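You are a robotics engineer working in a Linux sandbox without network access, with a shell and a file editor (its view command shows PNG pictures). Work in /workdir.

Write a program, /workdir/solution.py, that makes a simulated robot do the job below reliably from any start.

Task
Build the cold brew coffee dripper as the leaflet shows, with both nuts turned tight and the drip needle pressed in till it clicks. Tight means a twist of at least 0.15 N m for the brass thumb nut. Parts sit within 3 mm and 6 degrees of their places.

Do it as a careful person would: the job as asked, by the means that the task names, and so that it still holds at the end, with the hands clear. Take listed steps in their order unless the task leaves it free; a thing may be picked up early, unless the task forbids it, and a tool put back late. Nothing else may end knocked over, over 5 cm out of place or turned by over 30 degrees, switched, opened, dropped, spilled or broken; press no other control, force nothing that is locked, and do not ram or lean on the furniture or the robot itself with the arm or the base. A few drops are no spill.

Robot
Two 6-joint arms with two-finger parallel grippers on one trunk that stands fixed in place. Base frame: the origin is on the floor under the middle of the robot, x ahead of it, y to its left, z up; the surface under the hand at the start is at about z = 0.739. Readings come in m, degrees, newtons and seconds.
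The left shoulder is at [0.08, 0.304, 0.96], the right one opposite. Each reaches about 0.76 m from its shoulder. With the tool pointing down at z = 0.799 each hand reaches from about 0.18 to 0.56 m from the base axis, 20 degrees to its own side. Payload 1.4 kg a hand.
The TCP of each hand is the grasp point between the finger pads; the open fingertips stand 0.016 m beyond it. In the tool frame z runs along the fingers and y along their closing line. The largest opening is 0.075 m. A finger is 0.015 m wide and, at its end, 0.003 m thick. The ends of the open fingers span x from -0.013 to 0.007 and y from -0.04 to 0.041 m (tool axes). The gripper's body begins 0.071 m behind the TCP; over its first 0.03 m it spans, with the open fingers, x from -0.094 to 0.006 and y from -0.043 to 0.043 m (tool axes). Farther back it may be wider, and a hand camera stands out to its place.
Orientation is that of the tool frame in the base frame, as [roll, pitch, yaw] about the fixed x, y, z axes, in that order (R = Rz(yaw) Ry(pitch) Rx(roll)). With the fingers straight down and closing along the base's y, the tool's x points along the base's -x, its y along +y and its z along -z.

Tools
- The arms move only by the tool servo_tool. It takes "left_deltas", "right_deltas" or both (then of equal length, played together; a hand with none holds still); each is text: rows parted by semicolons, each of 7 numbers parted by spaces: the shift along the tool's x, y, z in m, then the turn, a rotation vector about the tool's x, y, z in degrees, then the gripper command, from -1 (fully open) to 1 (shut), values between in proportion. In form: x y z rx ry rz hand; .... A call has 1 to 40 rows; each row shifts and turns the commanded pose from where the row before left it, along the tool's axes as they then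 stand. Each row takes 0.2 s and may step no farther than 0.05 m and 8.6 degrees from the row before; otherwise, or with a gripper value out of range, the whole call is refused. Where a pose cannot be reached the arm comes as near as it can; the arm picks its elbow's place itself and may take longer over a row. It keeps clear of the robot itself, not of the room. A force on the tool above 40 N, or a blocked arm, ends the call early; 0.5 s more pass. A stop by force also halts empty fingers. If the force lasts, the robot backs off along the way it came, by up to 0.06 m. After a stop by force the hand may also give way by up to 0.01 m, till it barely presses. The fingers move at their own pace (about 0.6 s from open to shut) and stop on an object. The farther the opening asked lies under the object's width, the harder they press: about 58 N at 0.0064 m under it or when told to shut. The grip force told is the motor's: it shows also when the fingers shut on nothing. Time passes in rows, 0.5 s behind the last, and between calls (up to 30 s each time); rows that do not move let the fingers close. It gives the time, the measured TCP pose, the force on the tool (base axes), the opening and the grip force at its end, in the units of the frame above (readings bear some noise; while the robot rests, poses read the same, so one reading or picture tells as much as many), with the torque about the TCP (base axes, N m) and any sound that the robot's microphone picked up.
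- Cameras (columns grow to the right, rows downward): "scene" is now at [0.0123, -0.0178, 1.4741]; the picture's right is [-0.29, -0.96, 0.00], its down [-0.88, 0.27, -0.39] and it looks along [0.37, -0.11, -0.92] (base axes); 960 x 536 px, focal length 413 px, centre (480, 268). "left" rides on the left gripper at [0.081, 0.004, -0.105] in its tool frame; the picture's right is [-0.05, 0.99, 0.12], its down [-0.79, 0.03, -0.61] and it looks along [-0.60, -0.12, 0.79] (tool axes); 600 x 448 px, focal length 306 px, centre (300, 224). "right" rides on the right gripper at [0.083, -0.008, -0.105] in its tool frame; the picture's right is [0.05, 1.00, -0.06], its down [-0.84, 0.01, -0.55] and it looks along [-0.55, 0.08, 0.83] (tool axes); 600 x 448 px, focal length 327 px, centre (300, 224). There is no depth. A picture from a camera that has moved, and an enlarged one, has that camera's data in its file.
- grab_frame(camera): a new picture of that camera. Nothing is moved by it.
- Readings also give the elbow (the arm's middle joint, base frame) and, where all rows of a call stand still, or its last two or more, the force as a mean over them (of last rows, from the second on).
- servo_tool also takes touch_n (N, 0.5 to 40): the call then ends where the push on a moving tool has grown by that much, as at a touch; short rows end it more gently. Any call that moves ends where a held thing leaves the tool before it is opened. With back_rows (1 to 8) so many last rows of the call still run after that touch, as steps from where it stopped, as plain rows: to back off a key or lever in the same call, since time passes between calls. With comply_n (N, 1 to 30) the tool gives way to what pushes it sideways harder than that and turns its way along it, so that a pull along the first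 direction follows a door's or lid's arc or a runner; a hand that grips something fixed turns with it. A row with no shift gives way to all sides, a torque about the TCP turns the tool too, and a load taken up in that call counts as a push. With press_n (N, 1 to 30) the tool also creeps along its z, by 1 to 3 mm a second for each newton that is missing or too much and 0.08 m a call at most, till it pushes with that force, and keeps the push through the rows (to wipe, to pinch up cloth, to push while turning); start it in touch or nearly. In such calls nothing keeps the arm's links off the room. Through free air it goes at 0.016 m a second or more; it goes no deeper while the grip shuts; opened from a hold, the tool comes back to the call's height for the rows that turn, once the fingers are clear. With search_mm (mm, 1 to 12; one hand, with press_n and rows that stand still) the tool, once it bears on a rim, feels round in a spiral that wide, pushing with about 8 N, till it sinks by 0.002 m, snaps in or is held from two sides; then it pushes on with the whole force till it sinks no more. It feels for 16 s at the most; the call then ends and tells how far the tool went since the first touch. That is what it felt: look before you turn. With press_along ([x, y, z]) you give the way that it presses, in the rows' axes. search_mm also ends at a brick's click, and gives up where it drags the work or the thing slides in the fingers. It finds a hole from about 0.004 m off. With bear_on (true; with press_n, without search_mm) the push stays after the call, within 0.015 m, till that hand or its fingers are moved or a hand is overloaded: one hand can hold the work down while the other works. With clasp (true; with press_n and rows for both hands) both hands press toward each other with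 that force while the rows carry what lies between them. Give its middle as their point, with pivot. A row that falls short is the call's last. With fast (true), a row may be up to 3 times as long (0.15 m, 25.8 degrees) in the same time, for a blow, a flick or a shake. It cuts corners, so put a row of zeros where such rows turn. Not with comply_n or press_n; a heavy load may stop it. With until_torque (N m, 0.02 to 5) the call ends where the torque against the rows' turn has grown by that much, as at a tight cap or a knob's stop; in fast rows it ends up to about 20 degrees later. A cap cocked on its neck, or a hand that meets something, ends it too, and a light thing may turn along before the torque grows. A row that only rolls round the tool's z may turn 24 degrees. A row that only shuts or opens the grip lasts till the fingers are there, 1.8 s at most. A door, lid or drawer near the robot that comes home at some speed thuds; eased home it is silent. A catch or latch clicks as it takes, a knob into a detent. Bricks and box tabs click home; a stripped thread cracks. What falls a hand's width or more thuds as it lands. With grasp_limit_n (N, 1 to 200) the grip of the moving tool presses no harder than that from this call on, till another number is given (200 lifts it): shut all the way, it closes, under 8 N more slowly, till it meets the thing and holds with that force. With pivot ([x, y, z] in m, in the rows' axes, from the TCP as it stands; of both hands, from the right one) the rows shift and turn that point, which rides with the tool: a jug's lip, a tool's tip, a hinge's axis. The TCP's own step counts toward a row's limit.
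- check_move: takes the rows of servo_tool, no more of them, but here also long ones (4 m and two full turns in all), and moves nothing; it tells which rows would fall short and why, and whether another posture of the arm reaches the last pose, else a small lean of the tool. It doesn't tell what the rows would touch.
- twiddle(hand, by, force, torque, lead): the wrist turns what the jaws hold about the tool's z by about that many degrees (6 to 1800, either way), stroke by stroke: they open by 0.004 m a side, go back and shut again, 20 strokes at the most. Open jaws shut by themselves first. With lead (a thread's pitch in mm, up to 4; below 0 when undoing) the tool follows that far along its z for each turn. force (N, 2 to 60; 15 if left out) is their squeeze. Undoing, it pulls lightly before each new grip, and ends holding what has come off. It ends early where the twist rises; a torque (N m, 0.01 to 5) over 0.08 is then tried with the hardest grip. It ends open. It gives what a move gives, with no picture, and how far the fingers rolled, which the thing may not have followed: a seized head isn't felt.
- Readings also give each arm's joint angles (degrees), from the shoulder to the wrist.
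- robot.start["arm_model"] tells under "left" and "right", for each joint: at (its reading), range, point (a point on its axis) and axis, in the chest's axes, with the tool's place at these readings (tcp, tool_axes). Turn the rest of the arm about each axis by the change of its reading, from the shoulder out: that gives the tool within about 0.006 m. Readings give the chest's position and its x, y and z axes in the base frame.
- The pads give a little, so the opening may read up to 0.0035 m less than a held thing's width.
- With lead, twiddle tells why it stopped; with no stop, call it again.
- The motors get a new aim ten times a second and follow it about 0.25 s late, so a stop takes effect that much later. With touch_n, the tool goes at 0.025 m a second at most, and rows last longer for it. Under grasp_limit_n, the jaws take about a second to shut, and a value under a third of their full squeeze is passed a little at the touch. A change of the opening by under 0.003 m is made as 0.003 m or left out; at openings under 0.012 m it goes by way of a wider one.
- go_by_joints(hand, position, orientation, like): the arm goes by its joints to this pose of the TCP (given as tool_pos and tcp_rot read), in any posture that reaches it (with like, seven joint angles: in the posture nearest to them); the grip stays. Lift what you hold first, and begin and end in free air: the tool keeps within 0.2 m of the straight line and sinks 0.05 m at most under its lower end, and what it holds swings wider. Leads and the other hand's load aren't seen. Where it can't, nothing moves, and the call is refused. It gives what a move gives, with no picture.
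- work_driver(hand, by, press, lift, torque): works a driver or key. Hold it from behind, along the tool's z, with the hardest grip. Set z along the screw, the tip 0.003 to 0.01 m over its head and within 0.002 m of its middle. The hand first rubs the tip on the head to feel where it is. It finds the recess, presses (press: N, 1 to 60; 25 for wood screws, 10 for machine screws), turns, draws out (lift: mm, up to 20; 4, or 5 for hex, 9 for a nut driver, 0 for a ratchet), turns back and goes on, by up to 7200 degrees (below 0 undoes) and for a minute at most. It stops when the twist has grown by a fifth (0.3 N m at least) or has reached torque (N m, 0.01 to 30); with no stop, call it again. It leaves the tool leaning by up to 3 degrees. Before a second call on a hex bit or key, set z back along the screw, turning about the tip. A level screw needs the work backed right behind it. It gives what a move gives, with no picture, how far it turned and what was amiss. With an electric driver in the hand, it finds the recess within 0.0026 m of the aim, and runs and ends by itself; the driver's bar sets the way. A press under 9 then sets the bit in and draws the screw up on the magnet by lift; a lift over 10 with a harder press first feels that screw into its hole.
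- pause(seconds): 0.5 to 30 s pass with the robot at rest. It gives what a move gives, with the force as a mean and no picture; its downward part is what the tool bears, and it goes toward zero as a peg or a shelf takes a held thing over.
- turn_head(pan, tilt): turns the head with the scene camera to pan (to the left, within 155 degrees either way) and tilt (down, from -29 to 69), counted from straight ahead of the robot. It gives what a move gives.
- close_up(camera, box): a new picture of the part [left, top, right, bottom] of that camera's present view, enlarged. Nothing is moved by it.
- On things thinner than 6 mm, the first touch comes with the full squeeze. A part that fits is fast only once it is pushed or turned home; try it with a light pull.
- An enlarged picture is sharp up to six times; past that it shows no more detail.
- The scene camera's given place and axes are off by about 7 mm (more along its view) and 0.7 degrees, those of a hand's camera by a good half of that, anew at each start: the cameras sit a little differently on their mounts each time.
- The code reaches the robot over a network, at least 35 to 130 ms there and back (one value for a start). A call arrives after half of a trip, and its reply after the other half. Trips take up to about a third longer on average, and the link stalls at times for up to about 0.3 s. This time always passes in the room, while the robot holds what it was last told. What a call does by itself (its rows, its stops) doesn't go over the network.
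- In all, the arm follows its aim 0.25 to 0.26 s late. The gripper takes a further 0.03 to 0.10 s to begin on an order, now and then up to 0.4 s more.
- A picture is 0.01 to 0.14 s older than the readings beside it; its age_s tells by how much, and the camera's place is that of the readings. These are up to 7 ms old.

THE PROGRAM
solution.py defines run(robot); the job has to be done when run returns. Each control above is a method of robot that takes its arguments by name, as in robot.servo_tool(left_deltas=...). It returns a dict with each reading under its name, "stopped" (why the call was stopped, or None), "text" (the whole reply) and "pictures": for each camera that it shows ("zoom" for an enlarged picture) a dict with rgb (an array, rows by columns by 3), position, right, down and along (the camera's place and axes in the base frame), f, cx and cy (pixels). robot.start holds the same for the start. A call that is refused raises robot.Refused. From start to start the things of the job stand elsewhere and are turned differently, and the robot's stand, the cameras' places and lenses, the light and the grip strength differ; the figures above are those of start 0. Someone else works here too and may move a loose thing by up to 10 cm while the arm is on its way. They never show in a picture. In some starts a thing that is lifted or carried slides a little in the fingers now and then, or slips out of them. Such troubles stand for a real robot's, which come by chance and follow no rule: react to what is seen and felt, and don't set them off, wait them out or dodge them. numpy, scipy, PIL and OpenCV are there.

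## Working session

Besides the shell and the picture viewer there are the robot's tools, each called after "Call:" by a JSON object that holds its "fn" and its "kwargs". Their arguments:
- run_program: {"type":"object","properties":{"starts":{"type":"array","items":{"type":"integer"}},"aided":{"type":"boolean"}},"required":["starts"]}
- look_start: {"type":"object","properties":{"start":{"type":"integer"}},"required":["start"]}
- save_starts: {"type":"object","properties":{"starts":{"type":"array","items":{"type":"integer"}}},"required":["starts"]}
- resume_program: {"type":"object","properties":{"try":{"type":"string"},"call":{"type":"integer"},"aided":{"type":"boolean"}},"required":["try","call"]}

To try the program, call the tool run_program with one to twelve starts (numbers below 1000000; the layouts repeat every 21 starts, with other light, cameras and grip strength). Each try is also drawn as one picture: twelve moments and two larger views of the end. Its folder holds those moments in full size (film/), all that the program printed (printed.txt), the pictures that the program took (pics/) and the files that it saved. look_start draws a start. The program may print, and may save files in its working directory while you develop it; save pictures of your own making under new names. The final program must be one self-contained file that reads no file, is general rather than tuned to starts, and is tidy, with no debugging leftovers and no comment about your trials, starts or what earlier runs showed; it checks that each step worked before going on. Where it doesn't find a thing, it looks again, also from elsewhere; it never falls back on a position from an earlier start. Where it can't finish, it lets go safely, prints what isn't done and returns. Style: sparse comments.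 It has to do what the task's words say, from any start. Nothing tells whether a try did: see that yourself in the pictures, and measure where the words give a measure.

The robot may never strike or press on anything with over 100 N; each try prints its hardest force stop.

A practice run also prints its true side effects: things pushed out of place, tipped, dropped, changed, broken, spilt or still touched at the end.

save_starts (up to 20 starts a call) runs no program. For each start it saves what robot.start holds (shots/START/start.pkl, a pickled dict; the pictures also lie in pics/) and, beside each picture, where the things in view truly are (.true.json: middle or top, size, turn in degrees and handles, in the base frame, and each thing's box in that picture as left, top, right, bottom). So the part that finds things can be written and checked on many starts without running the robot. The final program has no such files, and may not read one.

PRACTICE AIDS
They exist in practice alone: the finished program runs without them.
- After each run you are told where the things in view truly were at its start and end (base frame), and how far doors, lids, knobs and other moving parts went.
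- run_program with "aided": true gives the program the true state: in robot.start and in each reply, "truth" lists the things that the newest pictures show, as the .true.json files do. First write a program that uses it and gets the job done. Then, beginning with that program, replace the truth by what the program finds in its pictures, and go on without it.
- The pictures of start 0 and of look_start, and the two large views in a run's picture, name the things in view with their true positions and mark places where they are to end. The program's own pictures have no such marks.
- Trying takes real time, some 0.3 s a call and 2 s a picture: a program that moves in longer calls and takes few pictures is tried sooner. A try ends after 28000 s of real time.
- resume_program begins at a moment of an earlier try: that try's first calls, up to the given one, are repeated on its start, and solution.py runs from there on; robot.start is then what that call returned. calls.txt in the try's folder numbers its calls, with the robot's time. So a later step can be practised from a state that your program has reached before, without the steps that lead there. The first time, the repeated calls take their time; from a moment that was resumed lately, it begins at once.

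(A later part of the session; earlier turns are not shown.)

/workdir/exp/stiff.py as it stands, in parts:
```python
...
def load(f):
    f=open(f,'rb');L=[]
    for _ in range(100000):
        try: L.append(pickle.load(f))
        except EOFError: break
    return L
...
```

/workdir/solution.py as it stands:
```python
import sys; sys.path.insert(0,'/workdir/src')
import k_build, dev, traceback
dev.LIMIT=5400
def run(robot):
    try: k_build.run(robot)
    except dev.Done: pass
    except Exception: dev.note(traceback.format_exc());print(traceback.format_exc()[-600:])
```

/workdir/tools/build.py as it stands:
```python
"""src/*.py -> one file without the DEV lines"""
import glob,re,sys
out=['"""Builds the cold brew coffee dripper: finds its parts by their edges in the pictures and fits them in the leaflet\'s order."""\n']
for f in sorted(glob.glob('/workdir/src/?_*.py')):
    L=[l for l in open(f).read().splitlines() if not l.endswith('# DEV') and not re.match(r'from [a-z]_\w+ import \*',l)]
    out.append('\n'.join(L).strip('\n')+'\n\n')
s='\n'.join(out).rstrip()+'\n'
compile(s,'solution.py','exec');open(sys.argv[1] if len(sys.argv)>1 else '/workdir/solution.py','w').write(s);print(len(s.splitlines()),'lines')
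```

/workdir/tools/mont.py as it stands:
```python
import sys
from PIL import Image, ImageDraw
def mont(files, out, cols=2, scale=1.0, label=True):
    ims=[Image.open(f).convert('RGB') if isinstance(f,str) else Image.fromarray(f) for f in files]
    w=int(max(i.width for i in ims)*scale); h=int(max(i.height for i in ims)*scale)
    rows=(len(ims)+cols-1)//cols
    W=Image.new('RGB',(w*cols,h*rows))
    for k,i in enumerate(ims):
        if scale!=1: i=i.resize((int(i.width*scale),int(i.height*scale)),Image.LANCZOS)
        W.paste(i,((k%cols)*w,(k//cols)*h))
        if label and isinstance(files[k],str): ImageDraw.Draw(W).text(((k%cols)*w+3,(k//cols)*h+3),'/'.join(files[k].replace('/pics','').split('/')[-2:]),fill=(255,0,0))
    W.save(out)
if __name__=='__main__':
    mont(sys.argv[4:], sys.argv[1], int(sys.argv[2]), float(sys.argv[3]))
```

```bash
cd /workdir && wc -l src/?_*.py && sed -i "s/for f in sorted(glob.glob('\/workdir\/src\/?_\*.py')):/for f in sorted(glob.glob('\/workdir\/src\/?_*.py'),key=lambda f:f.replace('c_body','c_z')):/" tools/build.py && grep -v -E ' find |sight#|settle|lined up|truth| down | review |stroke|tighten' runs/029_start12/say.txt | cut -c1-150
```

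```text
   107 src/a_geom.py
    67 src/b_kin.py
    74 src/c_body.py
   284 src/c_shapes.py
   220 src/d_fit.py
   300 src/e_world.py
   320 src/f_find.py
   195 src/g_plan.py
   158 src/h_arm.py
   150 src/i_sight.py
   141 src/j_choose.py
   381 src/k_build.py
  2397 total
25/48/66 == checkpoint 0 s 1.0152 table 0.7370 real 66 cpu 16 {'servo_tool': 35, 'turn_head': 1, 'pause': 1, 'grab_frame': 7, 'close_up': 6}
25/48/67 plan cup 1.73 left [0. 43. 95. 27. 0. 0.] lean 16 16 home
31/58/77  gap 59.7 60.9 [-1.37 0.09 0.41]
52/78/118   seated True [-0.19 -0.1 0.2 ] 0.0227
52/78/118 == checkpoint 1 s 1.0149 table 0.7378 real 118 cpu 18 {'servo_tool': 74, 'turn_head': 1, 'pause': 1, 'grab_frame': 7, 'close_up': 17}
52/78/118 plan beaker 0.307 left [-19. 54. 66. 45. -0. 0.] lean 16 16 home
59/90/132  gap 51.9 52.8 [-0.74 1.39 0.21]
79/113/174   seated True [-0.51 -0.13 0.26] 0.452
79/113/174 == checkpoint 2 s 1.0149 table 0.7376 real 174 cpu 20 {'servo_tool': 117, 'turn_head': 1, 'pause': 1, 'grab_frame': 7, 'close_up': 28}
79/113/175 plan funnel 1.39 left [19. 38. 105. 29. 0. 1.] lean 8 8 home
85/123/186  gap 55.7 56.8 [0.26 0.28 1.14]
99/139/220   seated True [0.06 0.05 0.07] 0.171
99/139/220 == checkpoint 3 s 1.0147 table 0.7376 real 220 cpu 22 {'servo_tool': 153, 'turn_head': 1, 'pause': 1, 'grab_frame': 7, 'close_up': 36}
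99/139/220 plan long 3.38 left [10. 52. 56. 42. -5. -8.] lean 31 31 home
108/155/237  gap 21.5 22.3 [0.97 -0.73 -0.05]
126/178/282   seated True [0.16 0.07 0.37] 0.0966
126/178/282 == checkpoint 4 s 1.0135 table 0.7378 real 282 cpu 25 {'servo_tool': 204, 'turn_head': 1, 'pause': 1, 'grab_frame': 7, 'close_up': 45}
126/178/282 plan long 1.58 left [6. 51. 63. 38. -10. -17.] lean 31 31 home
133/190/295  gap 21.5 22.3 [-3.13 0.64 0.97]
151/212/343   seated True [-0.01 -0.04 0.14] 0.144
151/212/343 == checkpoint 5 s 1.0133 table 0.7377 real 343 cpu 27 {'servo_tool': 253, 'turn_head': 1, 'pause': 1, 'grab_frame': 7, 'close_up': 55}
151/212/344 plan shelf 0.97 left [-38. 55. 74. 28. -1. -1.] lean 24 24 home
157/222/354  gap 13.9 13.7 [0.59 -0.01 1.19]
176/243/397   seated True [0.15 -0.08 0.3 ] 0.116
176/243/397 == checkpoint 6 s 1.0128 table 0.7382 real 397 cpu 29 {'servo_tool': 295, 'turn_head': 1, 'pause': 1, 'grab_frame': 7, 'close_up': 64}
176/243/397 plan amber inf
176/243/399 plan amber 9.37 left [4. 77. 43. 5. 17. 68.] lean 56.6 40 [0. 0. 1. 0.3 -0.03 0.74]
184/259/414  gap 3.2 3.5 [-1.21 0.97 -0.19]
192/279/446 plan amber 0.831 left [-54. 42. 87. 44. 1. 14.] lean 8 8 home
198/289/458  gap 53.1 54.6 [0.38 0.03 1.18]
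215/310/504   seated True [-0.28 0.04 0.14] 0.341
215/310/504 == checkpoint 7 s 1.0124 table 0.7383 real 504 cpu 39 {'servo_tool': 382, 'turn_head': 1, 'pause': 1, 'grab_frame': 7, 'close_up': 75}
215/310/505 plan filter 2.5 left [-1. 25. 120. 20. 0. 1.] lean 16 16 home
221/321/515  gap 11 12.1 [-0.46 0.49 0.41]
241/346/561   seated True [0.56 0.38 0.61] 0.0412
241/346/561 == checkpoint 8 s 1.0127 table 0.7384 real 561 cpu 42 {'servo_tool': 428, 'turn_head': 1, 'pause': 1, 'grab_frame': 7, 'close_up': 82}
241/346/561 plan dish 2.89 left [25. 64. 64. 16. 1. 1.] lean 37 37 home
247/358/574  gap 55.1 56.7 [0.18 1.63 -0. ]
264/379/627   seated True [0.24 0.09 0.48] 0.218
264/379/627 == checkpoint 9 s 1.0126 table 0.7385 real 627 cpu 45 {'servo_tool': 483, 'turn_head': 1, 'pause': 1, 'grab_frame': 7, 'close_up': 90}
264/379/628 plan short 2.49 left [-4. 56. 57. 44. -5. -10.] lean 24 24 home
270/389/637  gap 21.5 22.3 [0.39 0.24 1.28]
285/408/685   seated True [0.04 0.3 0.12] 0.116
285/408/685 == checkpoint 10 s 1.0124 table 0.7385 real 685 cpu 47 {'servo_tool': 533, 'turn_head': 1, 'pause': 1, 'grab_frame': 7, 'close_up': 96}
285/408/685 plan short 0.894 left [-1. 58. 58. 41. 2. 5.] lean 24 24 home
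291/419/696  gap 21.5 22.3 [-0.99 0.41 0.39]
306/436/743   seated True [-0.13 0.38 0.21] 0.151
306/436/743 == checkpoint 11 s 1.0123 table 0.7385 real 743 cpu 49 {'servo_tool': 583, 'turn_head': 1, 'pause': 1, 'grab_frame': 7, 'close_up': 103}
306/436/743 plan shelf 1.94 left [-52. 67. 51. 31. 6. 10.] lean 31 31 home
314/449/758  gap 13.6 13.7 [0.64 1.24 0.82]
329/469/800   seated True [-0.46 -0.32 0.11] 0.0471
329/469/800 == checkpoint 12 s 1.0125 table 0.7384 real 800 cpu 51 {'servo_tool': 633, 'turn_head': 1, 'pause': 1, 'grab_frame': 7, 'close_up': 109}
329/469/801 plan nut 1.82 right [8. 43. 101. 14. -6. -14.] lean 24 24 home
337/486/817  gap 23.8 24.7 [-0.27 1.21 0.65]
352/505/863   seated True [-0.33 -0.63 2.29] 1.3
352/505/863 screw left lean 8 sweep 156
355/516/873   seated True [-0.2 -0.04 2.18] 2.02
386/614/1175   seated True [-0.53 -0.41 -2.93] 2.05
392/629/1219   seated True [-0.48 -0.29 -3.67] 2.02
397/646/1282 STOP stopped in row 5 (left hand): the torque grew by the amount asked; the commanded pose is now the measured one
414/663/1346   seated True [-0.25 -0.04 -4.43] 1.99
418/676/1383 STOP stopped in row 4 (left hand): the torque grew by the amount asked; the commanded pose is now the measured one
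428/684/1416   misfit 6.68 [1.71 0.29 -0. ]
429/686/1422   back -0.0166 [-0.05 0.04 -0.06]
432/687/1428   misfit 0.707 [2.09 0.73 -0. ]
433/688/1434   back 0.0014 [0. 0.06 -0.05]
436/689/1441   misfit 0.418 [1.78 0.5 -0. ]
440/692/1449   seated True [0.12 -0.04 -4.71] 2.15
442/692/1450   misfit -1.11 [0.51 0.12 -0. ]
442/692/1450 == checkpoint 13 s 1.0126 table 0.7381 real 1450 cpu 58 {'servo_tool': 1253, 'turn_head': 1, 'pause': 1, 'grab_frame': 7, 'close_up': 126
442/692/1451 plan nut 2.31 left [-60. 65. 59. 25. -1. -0.] lean 31 31 home
448/703/1460  gap 24.1 24.7 [1.78 -0.4 1.02]
464/721/1500   seated True [-0.32 -0.07 1.83] 1.64
464/721/1500 screw left lean 24 sweep 140
467/726/1506   seated True [-0.77 0.14 2.29] 1.6
501/836/1854   seated True [-1.21 -0.03 -3.31] 1.64
506/844/1881   seated True [-1.25 -0.07 -3.66] 1.67
513/869/1970 STOP stopped in row 4 (left hand): the torque grew by the amount asked; the commanded pose is now the measured one
524/878/2013   misfit 2.34 [-0.85 1.48 -0. ]
525/880/2017   back -0.0599 [-0.05 -0.07 -0.04]
528/881/2023   misfit 0.233 [-0.14 0.57 -0. ]
532/884/2030   seated True [-1.18 -0.1 -4.78] 1.73
534/884/2032   misfit -0.877 [0.34 -2.4 -0. ]
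534/884/2032 == checkpoint 14 s 1.0125 table 0.7382 real 2032 cpu 64 {'servo_tool': 1809, 'turn_head': 1, 'pause': 1, 'grab_frame': 7, 'close_up': 142
534/884/2032 plan flask 1.64 right [-13. 6. 149. 8. 25. 52.] lean 31 31 home
542/903/2047  gap 60 60.7 [0.5 -0.25 1.53]
564/930/2095   seated True [0.62 0.4 0.48] 0.22
564/930/2095 == checkpoint 15 s 1.0129 table 0.7375 real 2095 cpu 68 {'servo_tool': 1861, 'turn_head': 1, 'pause': 1, 'grab_frame': 7, 'close_up': 149
564/930/2095 plan needle 3.1 left [14. 51. 70. 24. -1. 1.] lean 36.3 31 home
568/940/2104 SETBACK Astray('the needle is no longer where it was')
577/946/2113 plan needle 3.06 left [8. 41. 86. 21. 5. 1.] lean 32.9 31 home
583/957/2122  gap 11.9 12.8 [-0.23 -0.95 -0.09]
597/978/2162   pressed [-0.12 0.8 3.63] [-3.1 1. 0.6] [-0.02 0.37 0.08 2.06 0.01 -0.08]
598/979/2167   pressed [-0.6 1.26 2.8 ] [-2. 1. 6.8] [-0.02 0.54 0.27 4.13 -0.08 -0.01]
599/980/2173 SOUND heard: snap
599/980/2173   pressed [-1.48 1.98 1.73] [2.4 -0.7 11.8] [-0.02 0.7 0.47 6.15 -0.12 0.1 ]
603/983/2183   seated True [0.49 -0.11 1.19] 0.117
603/983/2183 == checkpoint 16 s 1.0125 table 0.7374 real 2183 cpu 73 {'servo_tool': 1931, 'turn_head': 1, 'pause': 2, 'grab_frame': 8, 'close_up': 160
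603/983/2183 plan lid 3.12 right [0. 46. 100. -3. 0. 1.] lean 37 37 home
611/1001/2202  gap 58.6 60.8 [-2.79 0.18 1.11]
631/1028/2266   seated True [0.33 0.2 0.24] 0.0849
632/1035/2273 == final 17 real 2273 cpu 76 {'servo_tool': 2011, 'turn_head': 1, 'pause': 2, 'grab_frame': 8, 'close_up': 167, 'go_by_joints': 11}
```

View /workdir/runs/029_start12/film.png

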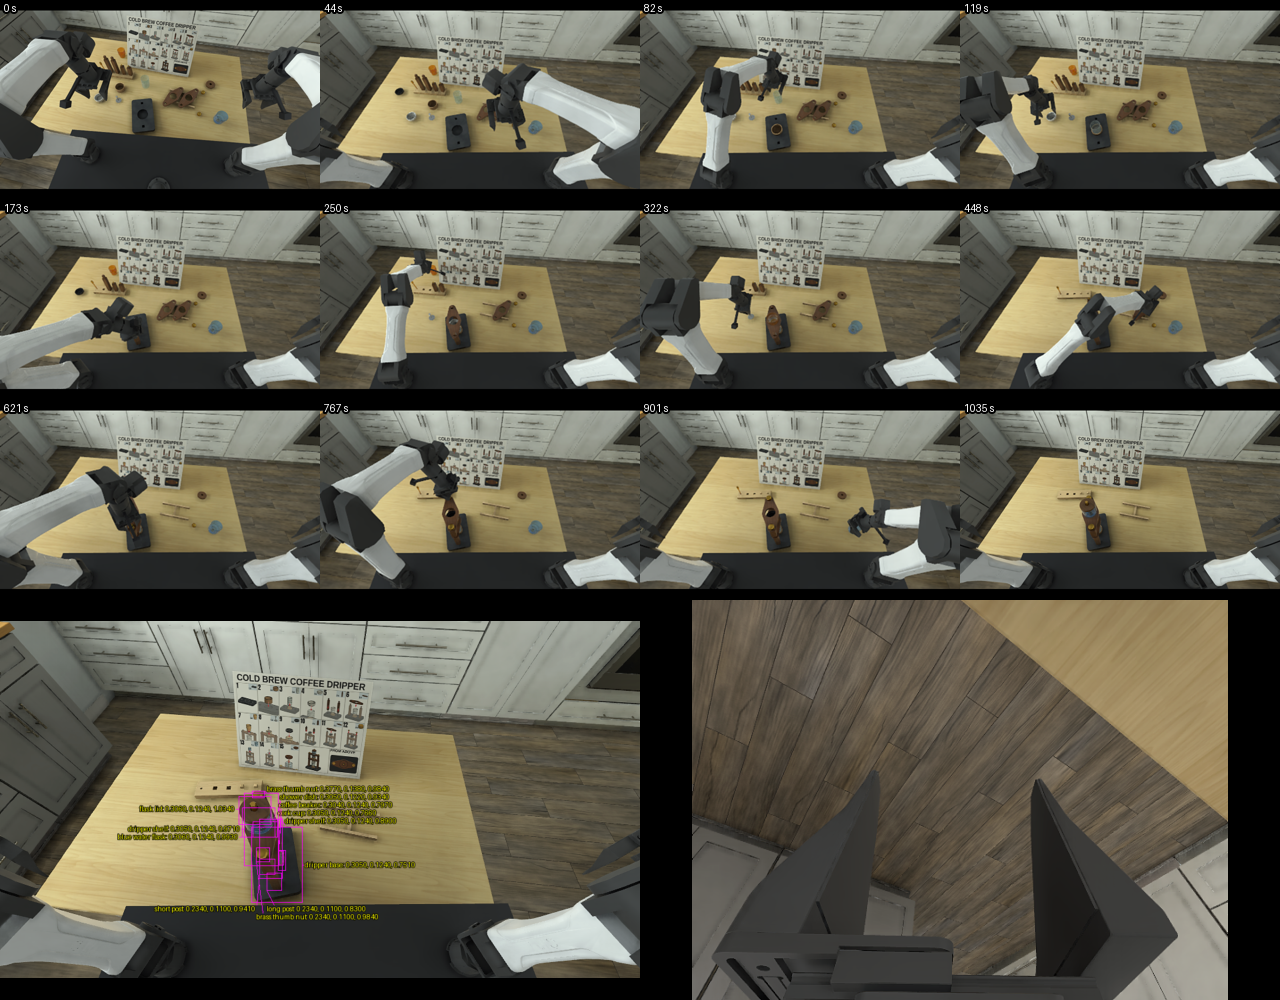

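```bash
cd /workdir && grep -E 'SETBACK|STOP|plan|checkpoint' runs/029_start16/say.txt | cut -c1-110 | head -34; echo; awk '/checkpoint 12/{f=1} f' runs/029_start16/say.txt | grep -v -E ' find | review |settle' | sed -E 's/(cup|beaker|funnel|glass|filter|dish) \[[^;]*;//g' | cut -c1-330 | head -100
```

```text
25/48/65 == checkpoint 0 s 1.0101 table 0.7408 real 65 cpu 15 {'servo_tool': 35, 'turn_head': 1, 'pause': 1, '
25/48/66 plan cup 5.81 left [0. 81. 34. 15. -14. -11.] lean 52 52 home
36/68/84 SETBACK Astray('the fingers missed the cup')
45/74/98 plan cup inf
45/74/99 plan cup 7.68 left [-1. 82. 37. 16. -22. -64.] lean 49.5 40 [0. 0. 1. 0.26 0.11 0.73]
56/95/120 SETBACK Astray('the fingers missed the cup')
65/102/133 plan cup inf
65/102/134 plan cup 9.22 left [-1. 83. 38. 13. 8. 78.] lean 47.5 20 [0. 0. 1. 0.26 0.11 0.73]
79/134/175 plan cup 2.1 left [-49. 28. 124. 28. -1. -11.] lean 0 0 home
103/161/222 == checkpoint 1 s 1.0210 table 0.7371 real 222 cpu 25 {'servo_tool': 150, 'turn_head': 1, 'pause':
103/161/223 plan beaker 0.179 left [-23. 12. 135. 18. -0. 2.] lean 16 16 home
129/194/276 == checkpoint 2 s 1.0222 table 0.7371 real 276 cpu 27 {'servo_tool': 192, 'turn_head': 1, 'pause':
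129/194/277 plan funnel 2.47 right [24. 64. 64. 16. 1. 0.] lean 37 37 home
153/230/337 == checkpoint 3 s 1.0217 table 0.7371 real 337 cpu 30 {'servo_tool': 241, 'turn_head': 1, 'pause':
153/230/337 plan long 2 left [-10. 42. 75. 35. 8. 15.] lean 31 31 home
182/271/402 == checkpoint 4 s 1.0214 table 0.7370 real 402 cpu 32 {'servo_tool': 294, 'turn_head': 1, 'pause':
182/271/403 plan long 1.23 left [-15. 57. 51. 53. 11. 28.] lean 24 24 home
208/305/462 == checkpoint 5 s 1.0218 table 0.7372 real 462 cpu 34 {'servo_tool': 343, 'turn_head': 1, 'pause':
208/305/462 plan shelf 1.85 right [-3. 50. 83. 32. -2. -6.] lean 16 16 home
232/341/517 == checkpoint 6 s 1.0219 table 0.7367 real 517 cpu 36 {'servo_tool': 390, 'turn_head': 1, 'pause':
232/341/518 plan amber 0.979 left [-0. 26. 118. 14. 0. 1.] lean 24 24 home
269/393/609 == checkpoint 7 s 1.0220 table 0.7362 real 609 cpu 41 {'servo_tool': 467, 'turn_head': 1, 'pause':
269/393/609 plan filter 2.65 right [27. 21. 127. 17. 1. 2.] lean 16 16 home
296/433/679 == checkpoint 8 s 1.0216 table 0.7360 real 679 cpu 45 {'servo_tool': 526, 'turn_head': 1, 'pause':
296/433/679 plan dish 2.12 right [-13. 33. 117. 15. -0. 0.] lean 16 16 home
319/463/733 == checkpoint 9 s 1.0213 table 0.7358 real 733 cpu 48 {'servo_tool': 570, 'turn_head': 1, 'pause':
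319/463/733 plan short 2.55 left [-20. 50. 75. 22. 12. 18.] lean 37 37 home
340/498/793 == checkpoint 10 s 1.0213 table 0.7358 real 793 cpu 49 {'servo_tool': 624, 'turn_head': 1, 'pause'
340/498/793 plan short 1.38 left [-24. 59. 62. 26. 15. 23.] lean 37 37 home
368/535/863 == checkpoint 11 s 1.0214 table 0.7359 real 863 cpu 52 {'servo_tool': 683, 'turn_head': 1, 'pause'
368/535/863 plan shelf 2.49 right [12. 50. 85. 25. -12. -28.] lean 24 24 home
394/573/921 == checkpoint 12 s 1.0214 table 0.7359 real 921 cpu 55 {'servo_tool': 732, 'turn_head': 1, 'pause'
394/573/922 plan nut 2.2 right [-13. 63. 66. 22. -0. 0.] lean 31 31 home
462/737/1499 SETBACK Astray("the nut isn't on its stud")

394/573/921 == checkpoint 12 s 1.0214 table 0.7359 real 921 cpu 55 {'servo_tool': 732, 'turn_head': 1, 'pause': 3, 'grab_frame': 13, 'close_up': 119}
394/573/921    truth s 1.020 [0.405, -0.024, 0.748] 155       shelf [0. 0.] [145.1 154.9] t0 y-1; shelf [-1. -0.] [224.5 234.3] t0 y-1; post [71. -2.] [154.9 244.1] t0 y-1; post [-73.   1.] [ 12.7 167.6] t0 y-1; post [-73.   1.] [154.9 244.1] t0 y-1; post [71. -0.] [ 12.7 167.6] t0 y-1;
394/573/922 plan nut 2.2 right [-13. 63. 66. 22. -0. 0.] lean 31 31 home
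397/580/929     sight#123 nut 0.85 0.89/60 0.96/43 z2 3 d [-0.25 2.03 -0.75]
400/584/933  gap 24.3 24.9 [-1.07 1.16 0.79]
404/591/945     sight#124 short,shelf,short,dish,shelf 0.78 0.73/358 0.80/648 z2 7 d [-0.28 0.43 -1.07]
404/591/945     sight#125 nut 0.82 0.92/44 0.91/27 z2 1 d [-0.05 0.11 0.3 ]
408/594/951     sight#126 short,shelf,short,dish,shelf 0.80 0.77/290 0.80/593 z2 4 d [0.07 -0.03 0.96]
408/594/952     sight#127 nut 0.79 0.84/45 0.92/27 z2 5 d [0.09 0.17 -0.25]
408/594/952   lined up [-2.33 0.28 6.57] 0.377
411/597/957     sight#128 short,shelf,short,dish,shelf 0.81 0.79/290 0.81/600 z2 4 d [-0.26 0.48 0.59]
411/597/957     sight#129 nut 0.80 0.88/45 0.91/27 z2 3 d [0.06 0.11 0.06]
411/597/957   lined up [-0.43 0.4 6.94] 0.308
412/599/964   down -1.5 [1.07 1.15 -0. ] [6.9 3.9 5.4]
416/602/972     sight#130 short,shelf,short,dish,shelf 0.76 0.68/381 0.78/703 z2 8 d [-0.69 0.2 -0.82]
416/602/973     sight#131 nut 0.80 0.84/60 0.91/40 z2 3 d [-0.54 -0.07 0.37]
416/602/973   seated True [-0.37 0.01 0.18] 0.0409
416/602/973 screw right lean 43 sweep 124
419/607/979     sight#132 short,shelf,short,dish,shelf 0.77 0.78 0.77/841 0.81/695 z2 20 d [-0.58 0.31 -0.44]
419/607/979     sight#133 nut 0.76 0.78/60 0.91/36 z2 2 d [-0.46 -0.17 0.07]
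419/607/979   seated True [0.28 -0.18 0.25] 0.0598
419/607/979    truth s 1.020 [0.405, -0.024, 0.748] 155 nut [-71.   0.] [240.2 256.9] t0;       shelf [-1. -0.] [145.1 154.9] t0 y0; shelf [0. 0.] [224.5 234.3] t0 y-1; post [71. -1.] [154.9 244.1] t0 y-1; post [-72.  -0.] [ 12.7 167.6] t0 y0; post [-71.   0.] [154.9 244.1] t0 y0; post [71. -0.] [ 12.7 167.6] t0 y-1;
421/614/1002   stroke 6.25 [0.11 0.05 0.07] 25 [-0.61 1.2 -1.77]
423/622/1031   stroke 5.91 [0.12 0.01 0.09] 24.2 [1.48 0.88 -1.38]
425/630/1062   stroke 5.56 [0.1 0.04 0.09] 24.6 [0.64 0.96 -1.99]
427/638/1095   stroke 5.22 [0.1 -0.02 0.09] 24.8 [0.67 0.35 -0.98]
429/645/1126   stroke 4.88 [0.13 0.05 0.11] 24.1 [0.22 0.12 -1.89]
431/652/1152   stroke 4.53 [0.09 -0.02 0.07] 24.8 [0.97 0.65 -1.08]
433/659/1182   stroke 4.19 [0.08 0.08 0.11] 24.4 [-0.01 -0.73 -0.66]
435/666/1213   stroke 3.84 [0.07 0.03 0.08] 24.3 [1.62 1.64 -1.77]
437/673/1248   stroke 3.5 [0.02 0. 0.08] 24.8 [2.5 -0.68 -1.37]
439/680/1283   stroke 3.15 [0.09 0.06 0.07] 24.2 [0.97 -0.42 -1.25]
441/688/1322   stroke 2.81 [0.09 0.03 0.11] 24.3 [0.96 0.69 -1.06]
445/692/1341     sight#134 short,shelf,short,dish,shelf 0.73 0.77 0.74 0.76/889 0.80/657 z2 44 d [0.88 1.56 -0.06]
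445/692/1342     sight#135 nut 0.78 0.86/60 0.85/30 z2 9 d [0.87 0.27 0.58]
445/692/1342   seated True [-0.03 -0.43 -3.17] 0.0484
445/692/1342    truth s 1.020 [0.405, -0.024, 0.748] 155 nut [-72.   3.] [236.3 252.9] t1;       shelf [-0.  1.] [144.1 154.9] t1 y0; shelf [0. 2.] [224.5 235.3] t1 y0; post [72.  1.] [154.9 245.1] t1 y-1; post [-72.   1.] [ 12.7 167.6] t1 y-1; post [-71.   2.] [154.9 245.1] t1 y-2; post [71. -0.] [ 12.7 167.6] t1 y-1;
446/697/1360   stroke 2.83 [0.09 0.03 0.06] 24.8 [0.78 2.17 -1.2 ]
450/701/1376     sight#136 short,shelf,short,dish,shelf 0.78 0.78 0.78/900 0.81/673 z2 17 d [0.56 0.13 -0.45]
450/701/1376     sight#137 nut 0.80 0.88/60 0.85/28 z2 2 d [-0.42 0.1 -0.16]
450/701/1376   seated True [-0.21 0.44 -3.6 ] 0.0469
450/701/1376    truth s 1.020 [0.405, -0.024, 0.748] 155 nut [-73.   1.] [236.3 252.9] t0;       shelf [0. 0.] [145.1 154.9] t0 y0; shelf [-1.  0.] [224.5 234.3] t0 y0; post [71. -0.] [154.9 244.1] t0 y0; post [-72.  -0.] [ 12.7 167.6] t0 y-2; post [-73.   1.] [154.9 244.1] t0 y-2; post [71. -0.] [ 12.7 167.6] t0 y-1;
451/706/1393   stroke 2.4 [0.09 0.02 0.1 ] 23.9 [0.15 0.43 -1.4 ]
453/712/1424   stroke 2.06 [0.04 0. 0.1 ] 22.9 [2.14 -3.06 1.95]
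455/718/1448   stroke 1.71 [0.05 0.02 0.08] 22.8 [4.69 -0.13 -0.06]
457/723/1467   stroke 1.37 [0.12 0.03 0.04] 22.8 [4.81 -0.12 -0.08]
459/733/1491   stroke 1.02 [0.09 0.05 0.09] 0 [0.87 0.1 -2.6 ]
462/737/1499 SETBACK Astray("the nut isn't on its stud")
473/749/1515     sight#138 needle,lid 0.83 0.85/262 z2 5 d [-0.4 0.03 0.18]
475/752/1520     sight#139 shelf,base,shelf,long,long,short,short,dish 0.42 0.39 0.36 0.41/1740 z2 48 d [-0.62 0.08 1.2 ]
477/757/1525     sight#140 base,long,needle,funnel,cup,lid 0.78 0.75 0.77/912 z2 14 d [-0.75 0.64 -0.37]
480/765/1532     sight#141 shelf,base,shelf,long,long,short,short,dish 0.56 0.52 0.49 0.56/901 z2 33 d [-0.12 0.44 0.44]
482/769/1537     sight#142 shelf,base,shelf,long,long,short,short,dish 0.47 0.43 0.41 0.46/1622 z2 91 d [-0.58 -0.38 1.36]
484/774/1543     sight#143 shelf,base,shelf,long,long,short,short,dish 0.52 0.49 0.46 0.51/1591 z2 60 d [-0.72 0.31 -0.4 ]
485/779/1549 plan nut 2.93 right [-16. 14. 151. 6. 22. 66.] lean 24 24 home
488/785/1554     sight#144 nut 0.81 0.86/59 0.94/29 z2 2 d [0.91 0.04 0.77]
491/789/1558  gap 23.8 24.9 [-0.72 0.17 1.19]
495/796/1570     sight#145 short,shelf,short,dish,shelf 0.19 0.18 0.20 0.27/280 0.25/582 z2 11 d [-16.51 -9.24 0.53]
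495/796/1570 SETBACK Astray("the dripper isn't where it was")
504/805/1589 leaving nut 6.43 True
507/813/1603     sight#146 short,shelf,short,dish,shelf 0.20 0.19 0.18 0.26/379 0.15/645 z2 7 d [-0.1 -0.13 -1.08]
507/813/1603 SETBACK Astray("the dripper isn't where it was")
516/822/1627 leaving nut 6.56 False
518/828/1640     sight#147 nut 0.68 0.67 0.81/42 z2 0 d [-0.3 -0.08 -0.34]
521/833/1648 plan nut 2.45 right [24. 22. 150. -26. 13. 17.] lean 37 37 home
523/837/1652     sight#148 nut 0.76 0.87/59 z2 2 d [-2.57 -0.51 0.15]
527/843/1657  gap 24.1 24.9 [-1.2 -1.08 0.4 ]
531/850/1670     sight#149 short,shelf,short,dish,shelf 0.19 0.18 0.20 0.29/285 0.24/611 z2 9 d [-5.57 -10.7 -0.22]
531/850/1670 SETBACK Astray("the dripper isn't where it was")
540/859/1690 leaving nut 6.68 False
542/865/1701     sight#150 nut 0.68 0.71 0.87/47 z2 1 d [-1.29 -1.2 -0.72]
545/870/1708 plan nut 2.72 right [26. 23. 144. -15. 10. 17.] lean 31 31 home
547/873/1711     sight#151 nut 0.76 0.86/59 z2 0 d [-0.79 0.12 0.02]
551/879/1716  gap 23.6 24.9 [-0.64 1.09 0.91]
555/886/1732     sight#152 short,shelf,short,dish,shelf 0.18 0.16 0.21 0.30/249 0.26/566 z2 14 d [-15.43 -8.95 -0. ]
555/886/1732 SETBACK Astray("the dripper isn't where it was")
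564/895/1756 leaving nut 7.01 False
566/902/1769     sight#153 nut 0.74 0.89/39 z2 1 d [0.03 -0.09 0.56]
569/907/1778 plan nut 3.11 left [-62. 49. 91. 11. 8. 17.] lean 31 31 home
572/932/1807     sight#154 nut 0.72 0.69 0.82/59 z2 1 d [-1.8 0.85 -0.66]
576/939/1812  gap 24.3 24.9 [0.88 0.24 0.35]
580/945/1823     sight#155 short,shelf,short,dish,shelf 0.18 0.18 0.37 0.28/235 0.49/516 z2 44 d [-12.33 -21.82 1.58]
580/945/1823 SETBACK Astray("the dripper isn't where it was")
589/955/1842 leaving nut 6.04 False
591/962/1851     sight#156 nut 0.76 0.90/44 z2 1 d [0.29 0.07 0.41]
594/967/1858 plan nut 4.68 left [-27. 27. 142. -24. 1. 2.] lean 37 37 home
596/969/1861     sight#157 nut 0.72 0.70 0.82/59 z2 1 d [-1.08 1.04 0.37]
600/976/1866  gap 24.3 24.9 [0.23 0.47 0.68]
604/982/1878     sight#158 short,shelf,short,dish,shelf 0.17 0.19 0.36 0.23/193 0.48/501 z2 39 d [-19.24 -17.35 0.64]
604/982/1878 SETBACK Astray("the dripper isn't where it was")
613/991/1897 leaving nut 6.37 False
615/998/1908     sight#159 nut 0.67 0.70 0.87/43 z2 0 d [-0.67 0.41 -0.14]
618/1004/1915 plan nut 5.08 right [56. 72. 44. 50. -27. -60.] lean 31 31 home
621/1026/1942     sight#160 nut 0.78 0.89/60 z2 7 d [3.71 -3.49 1.49]
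625/1033/1947  gap 23.5 24.9 [-0.13 -0.12 1.25]
629/1040/1962     sight#161 short,shelf,short,dish,shelf 0.17 0.17 0.22 0.28/290 0.27/557 z2 16 d [-5.16 -8.01 1.11]
629/1040/1962 SETBACK Astray("the dripper isn't where it was")
638/1049/1984 leaving nut 6.61 False
640/1055/1994     sight#162 nut 0.72 0.70 0.86/41 z2 1 d [0.1 0.07 1.17]
643/1060/2002 plan nut 3.25 left [-64. 45. 106. -12. 13. 16.] lean 43 43 home
```

```bash
cd /workdir && cat exp/stiff.py | head -20; grep truth runs/029_start16/say.txt | tail -1; ls runs/029_start16/film; python - <<'EOF'
import sys; sys.path[:0]=['/workdir/exp','/workdir/src']
import pickle, numpy as np
from k_build import *
np.set_printoptions(precision=1,suppress=True,linewidth=200)
f=open('/workdir/runs/029_start16/log.pkl','rb');L=[]
while True:
    try: L.append(pickle.load(f))
    except EOFError: break
for n,name,kw,r in L:
    if 436<=n<=462 and name=='servo_tool':
        print(n,'t',r['time_s'],np.array(r['right_tool_pos'])*1000,np.array(r['right_joint angles'])[[0,1,3,4,5,6]],'gap',r['right_finger_gap'],'grip',r['right_grip_force'],np.array(r['right_contact_force']),len(kw['right_deltas'].split(';')),r.get('heard'))
for n,name,kw,r in L:
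    if 463<=n<=466 and r.get('truth'):
        for t in r['truth']: print(t['name'],t['centre'],t['foot_top_z'],t.get('tilt'),t['yaw'])
        break
EOF
python tools/mont.py pics/a.png 1 1.0 runs/029_start16/ov_136.jpg runs/029_start16/ov_145.jpg
```

```text
import sys; sys.path.insert(0,'/workdir/src')
from b_kin import *
import pickle
np.set_printoptions(precision=3,suppress=True,linewidth=200)
def load(f):
    f=open(f,'rb');L=[]
    for _ in range(100000):
        try: L.append(pickle.load(f))
        except EOFError: break
    return L
def read(r,h):
    a=np.radians(r[h+'_tcp_rot']);return frame(r[h+'_tool_pos'],rz(a[2])@ry(a[1])@rx(a[0]))
def rows(d):
    L=load(d+'/log.pkl');C={h:read(L[0][3],h) for h in SIDE};D={h:[] for h in SIDE}
    for n,name,kw,r in L[1:]:
        if name!='servo_tool': continue
        for h in SIDE:
            if h+'_deltas' not in kw: continue
            for row in kw[h+'_deltas'].split(';'):
                v=np.array(row.split(),float);C[h]=C[h]@frame(v[:3],rot(v[3:6]*DEG))
661/1113/2065    truth s 1.020 [0.405, -0.024, 0.748] 155 nut [-60.  34.] [233.3 256.9] t12; dish [11. 19.] [181.4 205.9] t6; filter [10. 16.] [129.4 184.3] t6; glass [10. 15.] [125.5 194.1] t6; funnel [-0. -2.] [ 92.2 115.7] t0; beaker [ 0. -1.] [ 15.7 100. ] t0; cup [0. 0.] [11.8 44.1] t0; shelf [11. 14.] [142.2 160.8] t6 y-1; shelf [11. 29.] [218.6 243.1] t12 y-2; post [83. 21.] [154.9 248. ] t10 y0; post [-66.   8.] [ 12.7 170.6] t8 y0; post [-61.  24.] [154.9 248. ] t12 y0; post [77.  7.] [ 12.7 170.6] t8 y0;
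00_0s.png
01_60s.png
02_93s.png
03_156s.png
04_224s.png
05_348s.png
06_478s.png
07_701s.png
08_785s.png
09_895s.png
10_991s.png
11_1113s.png
436 t 669.0 [478.  -62.3 991.2] [ 20.1  40.8  50.3  76.2  48.4 -71. ] gap 0.0392 grip 0.0 [-9.6 -1.2 -3.7] 10 None
437 t 673.1 [468.5 -54.5 990.6] [ 40.1  35.5  59.5  67.3 129.1  59.9] gap 0.0248 grip 16.4 [-5.9 -8.4  1.1] 10 None
438 t 676.0 [475.6 -63.5 990.6] [ 20.1  40.5  50.8  76.6  48.4 -71.8] gap 0.0388 grip 0.1 [-10.1  -1.8  -3.3] 10 None
439 t 680.4 [467.  -54.3 990.4] [ 40.1  35.   60.3  67.  128.9  60.4] gap 0.0242 grip 16.0 [-6.5 -7.8  0.9] 10 None
440 t 683.2 [476.6 -63.7 990.3] [ 20.   40.2  51.6  75.6  48.4 -70.9] gap 0.0392 grip 0.0 [-9.  -1.7 -3.1] 10 None
441 t 687.8 [467.  -53.2 990.3] [ 40.3  35.5  59.5  67.6 129.   59.9] gap 0.0243 grip 14.1 [-5.5 -6.2  0. ] 10 None
442 t 691.0 [478.1 -62.7 990.7] [ 20.1  40.5  51.   75.7  48.4 -70.9] gap 0.0393 grip 0.0 [-9.  -1.8 -2.7] 10 None
443 t 692.0 [474.4 -65.  990.6] [ 20.   40.6  50.6  77.4  48.3 -72.2] gap 0.0393 grip 0.0 [-11.5  -2.8  -4.5] 2 None
446 t 697.0 [467.4 -51.4 990.3] [ 40.4  35.5  59.5  67.1 128.7  59.5] gap 0.0248 grip 16.0 [-6.3 -6.7  1. ] 10 None
447 t 700.2 [478.3 -61.9 989.6] [ 20.2  40.5  51.2  75.2  48.5 -70.7] gap 0.0388 grip 0.0 [-9.5 -1.6 -3.3] 10 None
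448 t 701.1 [475.9 -64.1 990. ] [ 20.   41.1  50.   77.4  48.1 -72.3] gap 0.0388 grip 0.0 [-11.1  -1.4  -3.4] 2 None
451 t 705.8 [466.6 -53.6 989.6] [ 40.2  34.9  60.7  66.3 128.6  58.9] gap 0.0239 grip 14.7 [-6.5 -6.3 -0.1] 10 None
452 t 708.6 [477.6 -60.5 990.8] [ 20.3  40.9  50.4  75.9  48.3 -70.8] gap 0.0389 grip 0.0 [-8.9 -1.2 -2.3] 10 None
453 t 712.1 [468.6 -56.8 992.8] [ 40.2  34.8  60.4  66.8 130.1  60.4] gap 0.0229 grip 0.0 [-1.3 -4.8 -0.5] 10 None
454 t 714.9 [479.6 -62.  990. ] [ 20.2  40.9  50.5  75.7  48.6 -71. ] gap 0.0388 grip 0.0 [-8.5 -1.7 -3.1] 10 None
455 t 717.7 [471.  -54.  990.7] [ 40.2  34.9  60.7  65.5 129.8  59.6] gap 0.0228 grip 0.1 [-3.8 -7.4 -2.5] 10 None
456 t 720.5 [479.  -62.  990.2] [ 20.3  40.7  50.7  75.6  48.8 -70.8] gap 0.0388 grip 0.1 [-9.2 -0.9 -3.7] 10 None
457 t 723.2 [471.2 -54.  990.8] [ 40.   35.3  60.   66.1 129.3  59.3] gap 0.0228 grip 0.0 [-4.5 -7.4 -2.6] 10 None
458 t 726.0 [479.4 -63.6 990.1] [ 19.9  40.8  50.5  76.   48.4 -71.3] gap 0.0388 grip 0.1 [-9.8 -0.9 -2.6] 10 None
459 t 733.4 [467.4 -53.8 988.5] [ 40.2  35.4  60.   67.2 129.1  60.4] gap 0.0 grip 0.1 [-2.6 -2.8 -0.2] 16 None
460 t 734.2 [467.6 -54.  988.5] [ 40.2  35.4  60.   67.2 129.1  60.6] gap 0.0 grip 0.0 [-1.1 -1.3  0.2] 1 None
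461 t 735.9 [468.3 -53.5 989.3] [ 40.2  35.5  59.8  67.1 129.1  60.6] gap 0.039 grip 0.1 [-2.  -2.4 -1.6] 4 None
462 t 737.1 [ 467.8  -53.8 1005.8] [ 40.2  36.5  54.3  71.7 129.1  60.6] gap 0.039 grip 0.1 [-0.5 -2.2 -0.8] 3 None
dripper base [0.405, -0.024, 0.748] [0.735, 0.761] 0 155.0
long post [0.33, 0.003, 0.828] [0.748, 0.909] 8 -115.0
short post [0.45, -0.073, 0.94] [0.893, 0.988] 12 65.0
long post [0.463, -0.06, 0.829] [0.748, 0.909] 8 65.0
short post [0.319, -0.008, 0.94] [0.893, 0.988] 11 -25.0
dripper shelf [0.381, -0.046, 0.97] [0.958, 0.983] 12 -26.0
dripper shelf [0.389, -0.032, 0.889] [0.88, 0.899] 6 154.0
cork cup [0.405, -0.024, 0.763] [0.747, 0.78] 0 -104.0
coffee beaker [0.405, -0.023, 0.794] [0.751, 0.837] 0 7.0
beaker funnel [0.406, -0.022, 0.841] [0.829, 0.853] 0 -122.0
amber grounds glass [0.389, -0.034, 0.898] [0.863, 0.933] 6 162.0
steel filter [0.388, -0.034, 0.895] [0.867, 0.923] 6 134.0
shower dish [0.387, -0.038, 0.933] [0.92, 0.945] 6 -29.0
blue water flask [0.291, 0.306, 0.774] [0.735, 0.813] 0 162.0
flask lid [0.486, 0.2, 0.743] [0.735, 0.751] 0 -138.0
brass thumb nut [0.446, -0.081, 0.985] [0.973, 0.997] 12 118.0
```

View /workdir/pics/a.png

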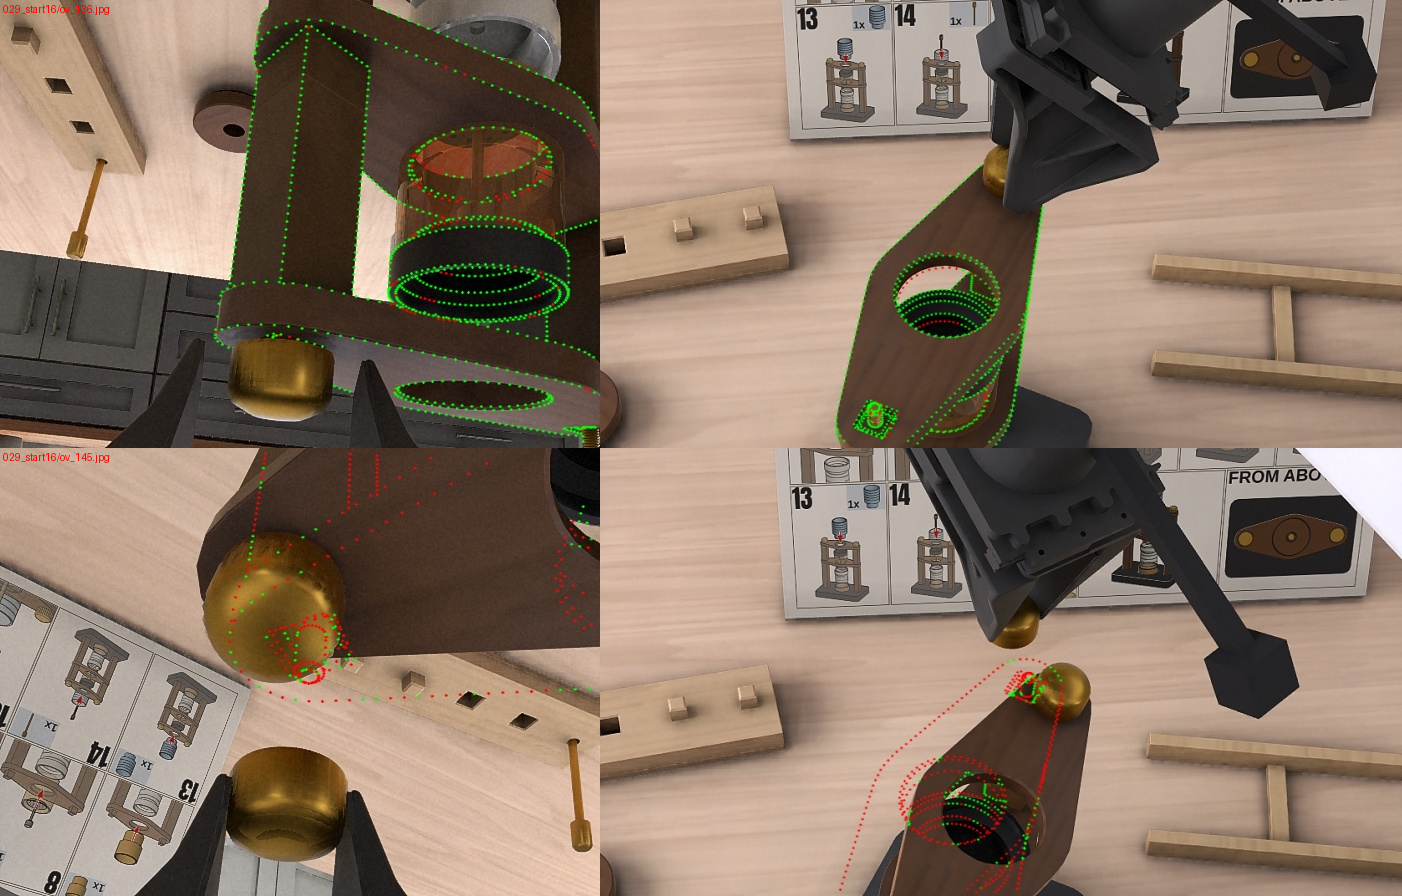

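```bash
cd /workdir && awk '/checkpoint 1 /{exit} 1' runs/029_start16/say.txt | grep -v -E ' find [^c]| review ' | cut -c1-200 | head -70; python tools/mont.py pics/a.png 2 0.75 runs/029_start16/ov_00[7-9].jpg runs/029_start16/ov_010.jpg
```

```text
11/9/25 find cup 1.11 (0.77 0.97 0.94) [776. 270.] 0.89 (0.56 1.00 0.68) [488. 310.]
13/24/39     sight#1 base,long,long,needle,short,short,lid,cup 0.81 0.78 0.81/1158 z2 24 d [-0.12 -0.35 -3.23]
15/28/43     sight#2 base,long,long,shelf,shelf,needle,short,short 0.79 0.80/1693 z2 10 d [0.71 -1.72 2.23]
17/30/47     sight#3 base,shelf,long,long,shelf,needle,short,short 0.83 0.80 0.84/1340 z2 15 d [2.12 -0.02 2.16]
20/38/55     sight#4 base,shelf,shelf,filter,dish,short,short,funnel 0.86 0.83 0.84/2176 z2 12 d [8.39 -5.4 -1.19]
22/41/58     sight#5 base,shelf,shelf,long,long,filter,short,short 0.85 0.85/2504 z2 11 d [-2.15 0.47 -0.52]
24/44/62     sight#6 base,shelf,shelf,long,long,short,filter,short 0.84 0.84/1565 z2 3 d [-0.77 0.37 -0.8 ]
25/48/65 == checkpoint 0 s 1.0101 table 0.7408 real 65 cpu 15 {'servo_tool': 35, 'turn_head': 1, 'pause': 1, 'grab_frame': 7, 'close_up': 5}
25/48/65    truth s 1.020 [0.405, -0.024, 0.748] 155
25/48/66 plan cup 5.81 left [0. 81. 34. 15. -14. -11.] lean 52 52 home
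28/54/73     sight#7 cup 0.75 0.72 0.74/327 0.81/147 z2 20 d [10.47 -3.38 1.01]
30/58/76    settle [-2.5 -0.52 -4.87] 0.581 [0. 0. 0. 0. 0. 0.]
31/60/78    settle [-1.94 -0.1 -1.9 ] 0.399 [-0.01 0.03 -0.67 0.18 0.02 0.03]
32/62/80    settle [0.34 -0.14 -1.56] 0.323 [-0.07 0.47 -1.5 0.44 0.01 0.08]
33/63/81  gap 0 60.6 [3.56 -0.48 1.5 ]
36/68/84 SETBACK Astray('the fingers missed the cup')
45/74/98 find cup 1.10 (0.76 1.00 0.94) [796. 274.] 0.76 (0.42 0.91 0.79) [776. 266.]
45/74/98 plan cup inf
45/74/99 plan cup 7.68 left [-1. 82. 37. 16. -22. -64.] lean 49.5 40 [0. 0. 1. 0.26 0.11 0.73]
48/82/107     sight#8 cup 0.74 0.74/328 0.79/132 z2 1 d [0.84 -0.86 0.5 ]
50/86/111    settle [0.75 0.7 1.46] 0.319 [0. 0. 0. 0. 0. 0.]
51/88/113    settle [1.59 0.04 1.6 ] 0.132 [-0.04 0.18 -0.24 0.29 -0.18 0. ]
52/90/115    settle [-0.2 -0.91 0.38] 0.0913 [-0.1 -0.47 1.41 -0.76 0.03 0.11]
53/91/116  gap 0 3.5 [2.88 -7.66 1.6 ]
56/95/120 SETBACK Astray('the fingers missed the cup')
65/102/133 find cup 1.11 (0.77 1.00 0.94) [808. 270.] 0.78 (0.50 0.92 0.58) [776. 258.]
65/102/133 plan cup inf
65/102/134 plan cup 9.22 left [-1. 83. 38. 13. 8. 78.] lean 47.5 20 [0. 0. 1. 0.26 0.11 0.73]
68/112/143     sight#9 cup 0.37 0.50 0.70/324 0.28/199 z2 15 d [11.19 -6.41 4.46]
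70/115/146    settle [0.12 -0.24 0.4 ] 0.371 [0. 0. 0. 0. 0. 0.]
71/116/148  gap 3.5 3.5 [0.05 -1.09 0.72]
76/128/168     sight#10 cup 0.72 0.69 0.71/282 0.79/112 z2 29 d [0.2 1.55 -1.85]
79/134/175 plan cup 2.1 left [-49. 28. 124. 28. -1. -11.] lean 0 0 home
82/137/180     sight#11 cup 0.76 0.73 0.75/356 0.83/164 z2 38 d [0.95 -1.45 4.56]
84/141/183    settle [0.09 -0.25 -0.04] 0.265 [0. 0. 0. 0. 0. 0.]
85/142/185  gap 59.6 61 [-0.12 -0.21 0.36]
89/148/197     sight#12 base 0.74 0.72 0.77/194 0.75/353 z2 17 d [-0.81 0.36 -4.19]
89/148/197     sight#13 cup 0.78 0.76 0.76/342 0.85/199 z2 22 d [-1.14 2.03 1. ]
93/151/204     sight#14 base 0.77 0.74 0.79/148 0.78/330 z2 15 d [2. -1.38 1.11]
93/151/204     sight#15 cup 0.54 0.78 0.79/340 0.86/192 z2 7 d [1.26 -1.49 1.21]
93/151/204   lined up [-2.15 1.1 16.35] 0.208
96/153/209     sight#16 base 0.76 0.79/198 0.76/345 z2 5 d [0.08 -0.53 -0.57]
96/153/209     sight#17 cup 0.81 0.80/341 0.87/190 z2 3 d [-0.12 0.18 0.09]
96/153/209   lined up [0.55 -0.06 19.58] 0.0312
97/156/212   down 10.5 [0.99 -0.41 12.11] [1.4 -0.4 2.4]
98/157/215   down 3.5 [0.77 0.03 3.53] [2.7 -2.3 1.1]
99/158/217   down -1.5 [0.77 0.05 -0.1 ] [6.7 -7. 5.7]
103/161/222     sight#18 base 0.78 0.81/282 0.78/347 z2 3 d [1. 0.33 -0.36]
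103/161/222     sight#19 cup 0.80 0.79/329 0.88/169 z2 2 d [0.3 0.21 0.32]
103/161/222   seated True [0.25 0.15 0.19] 0.0129
```

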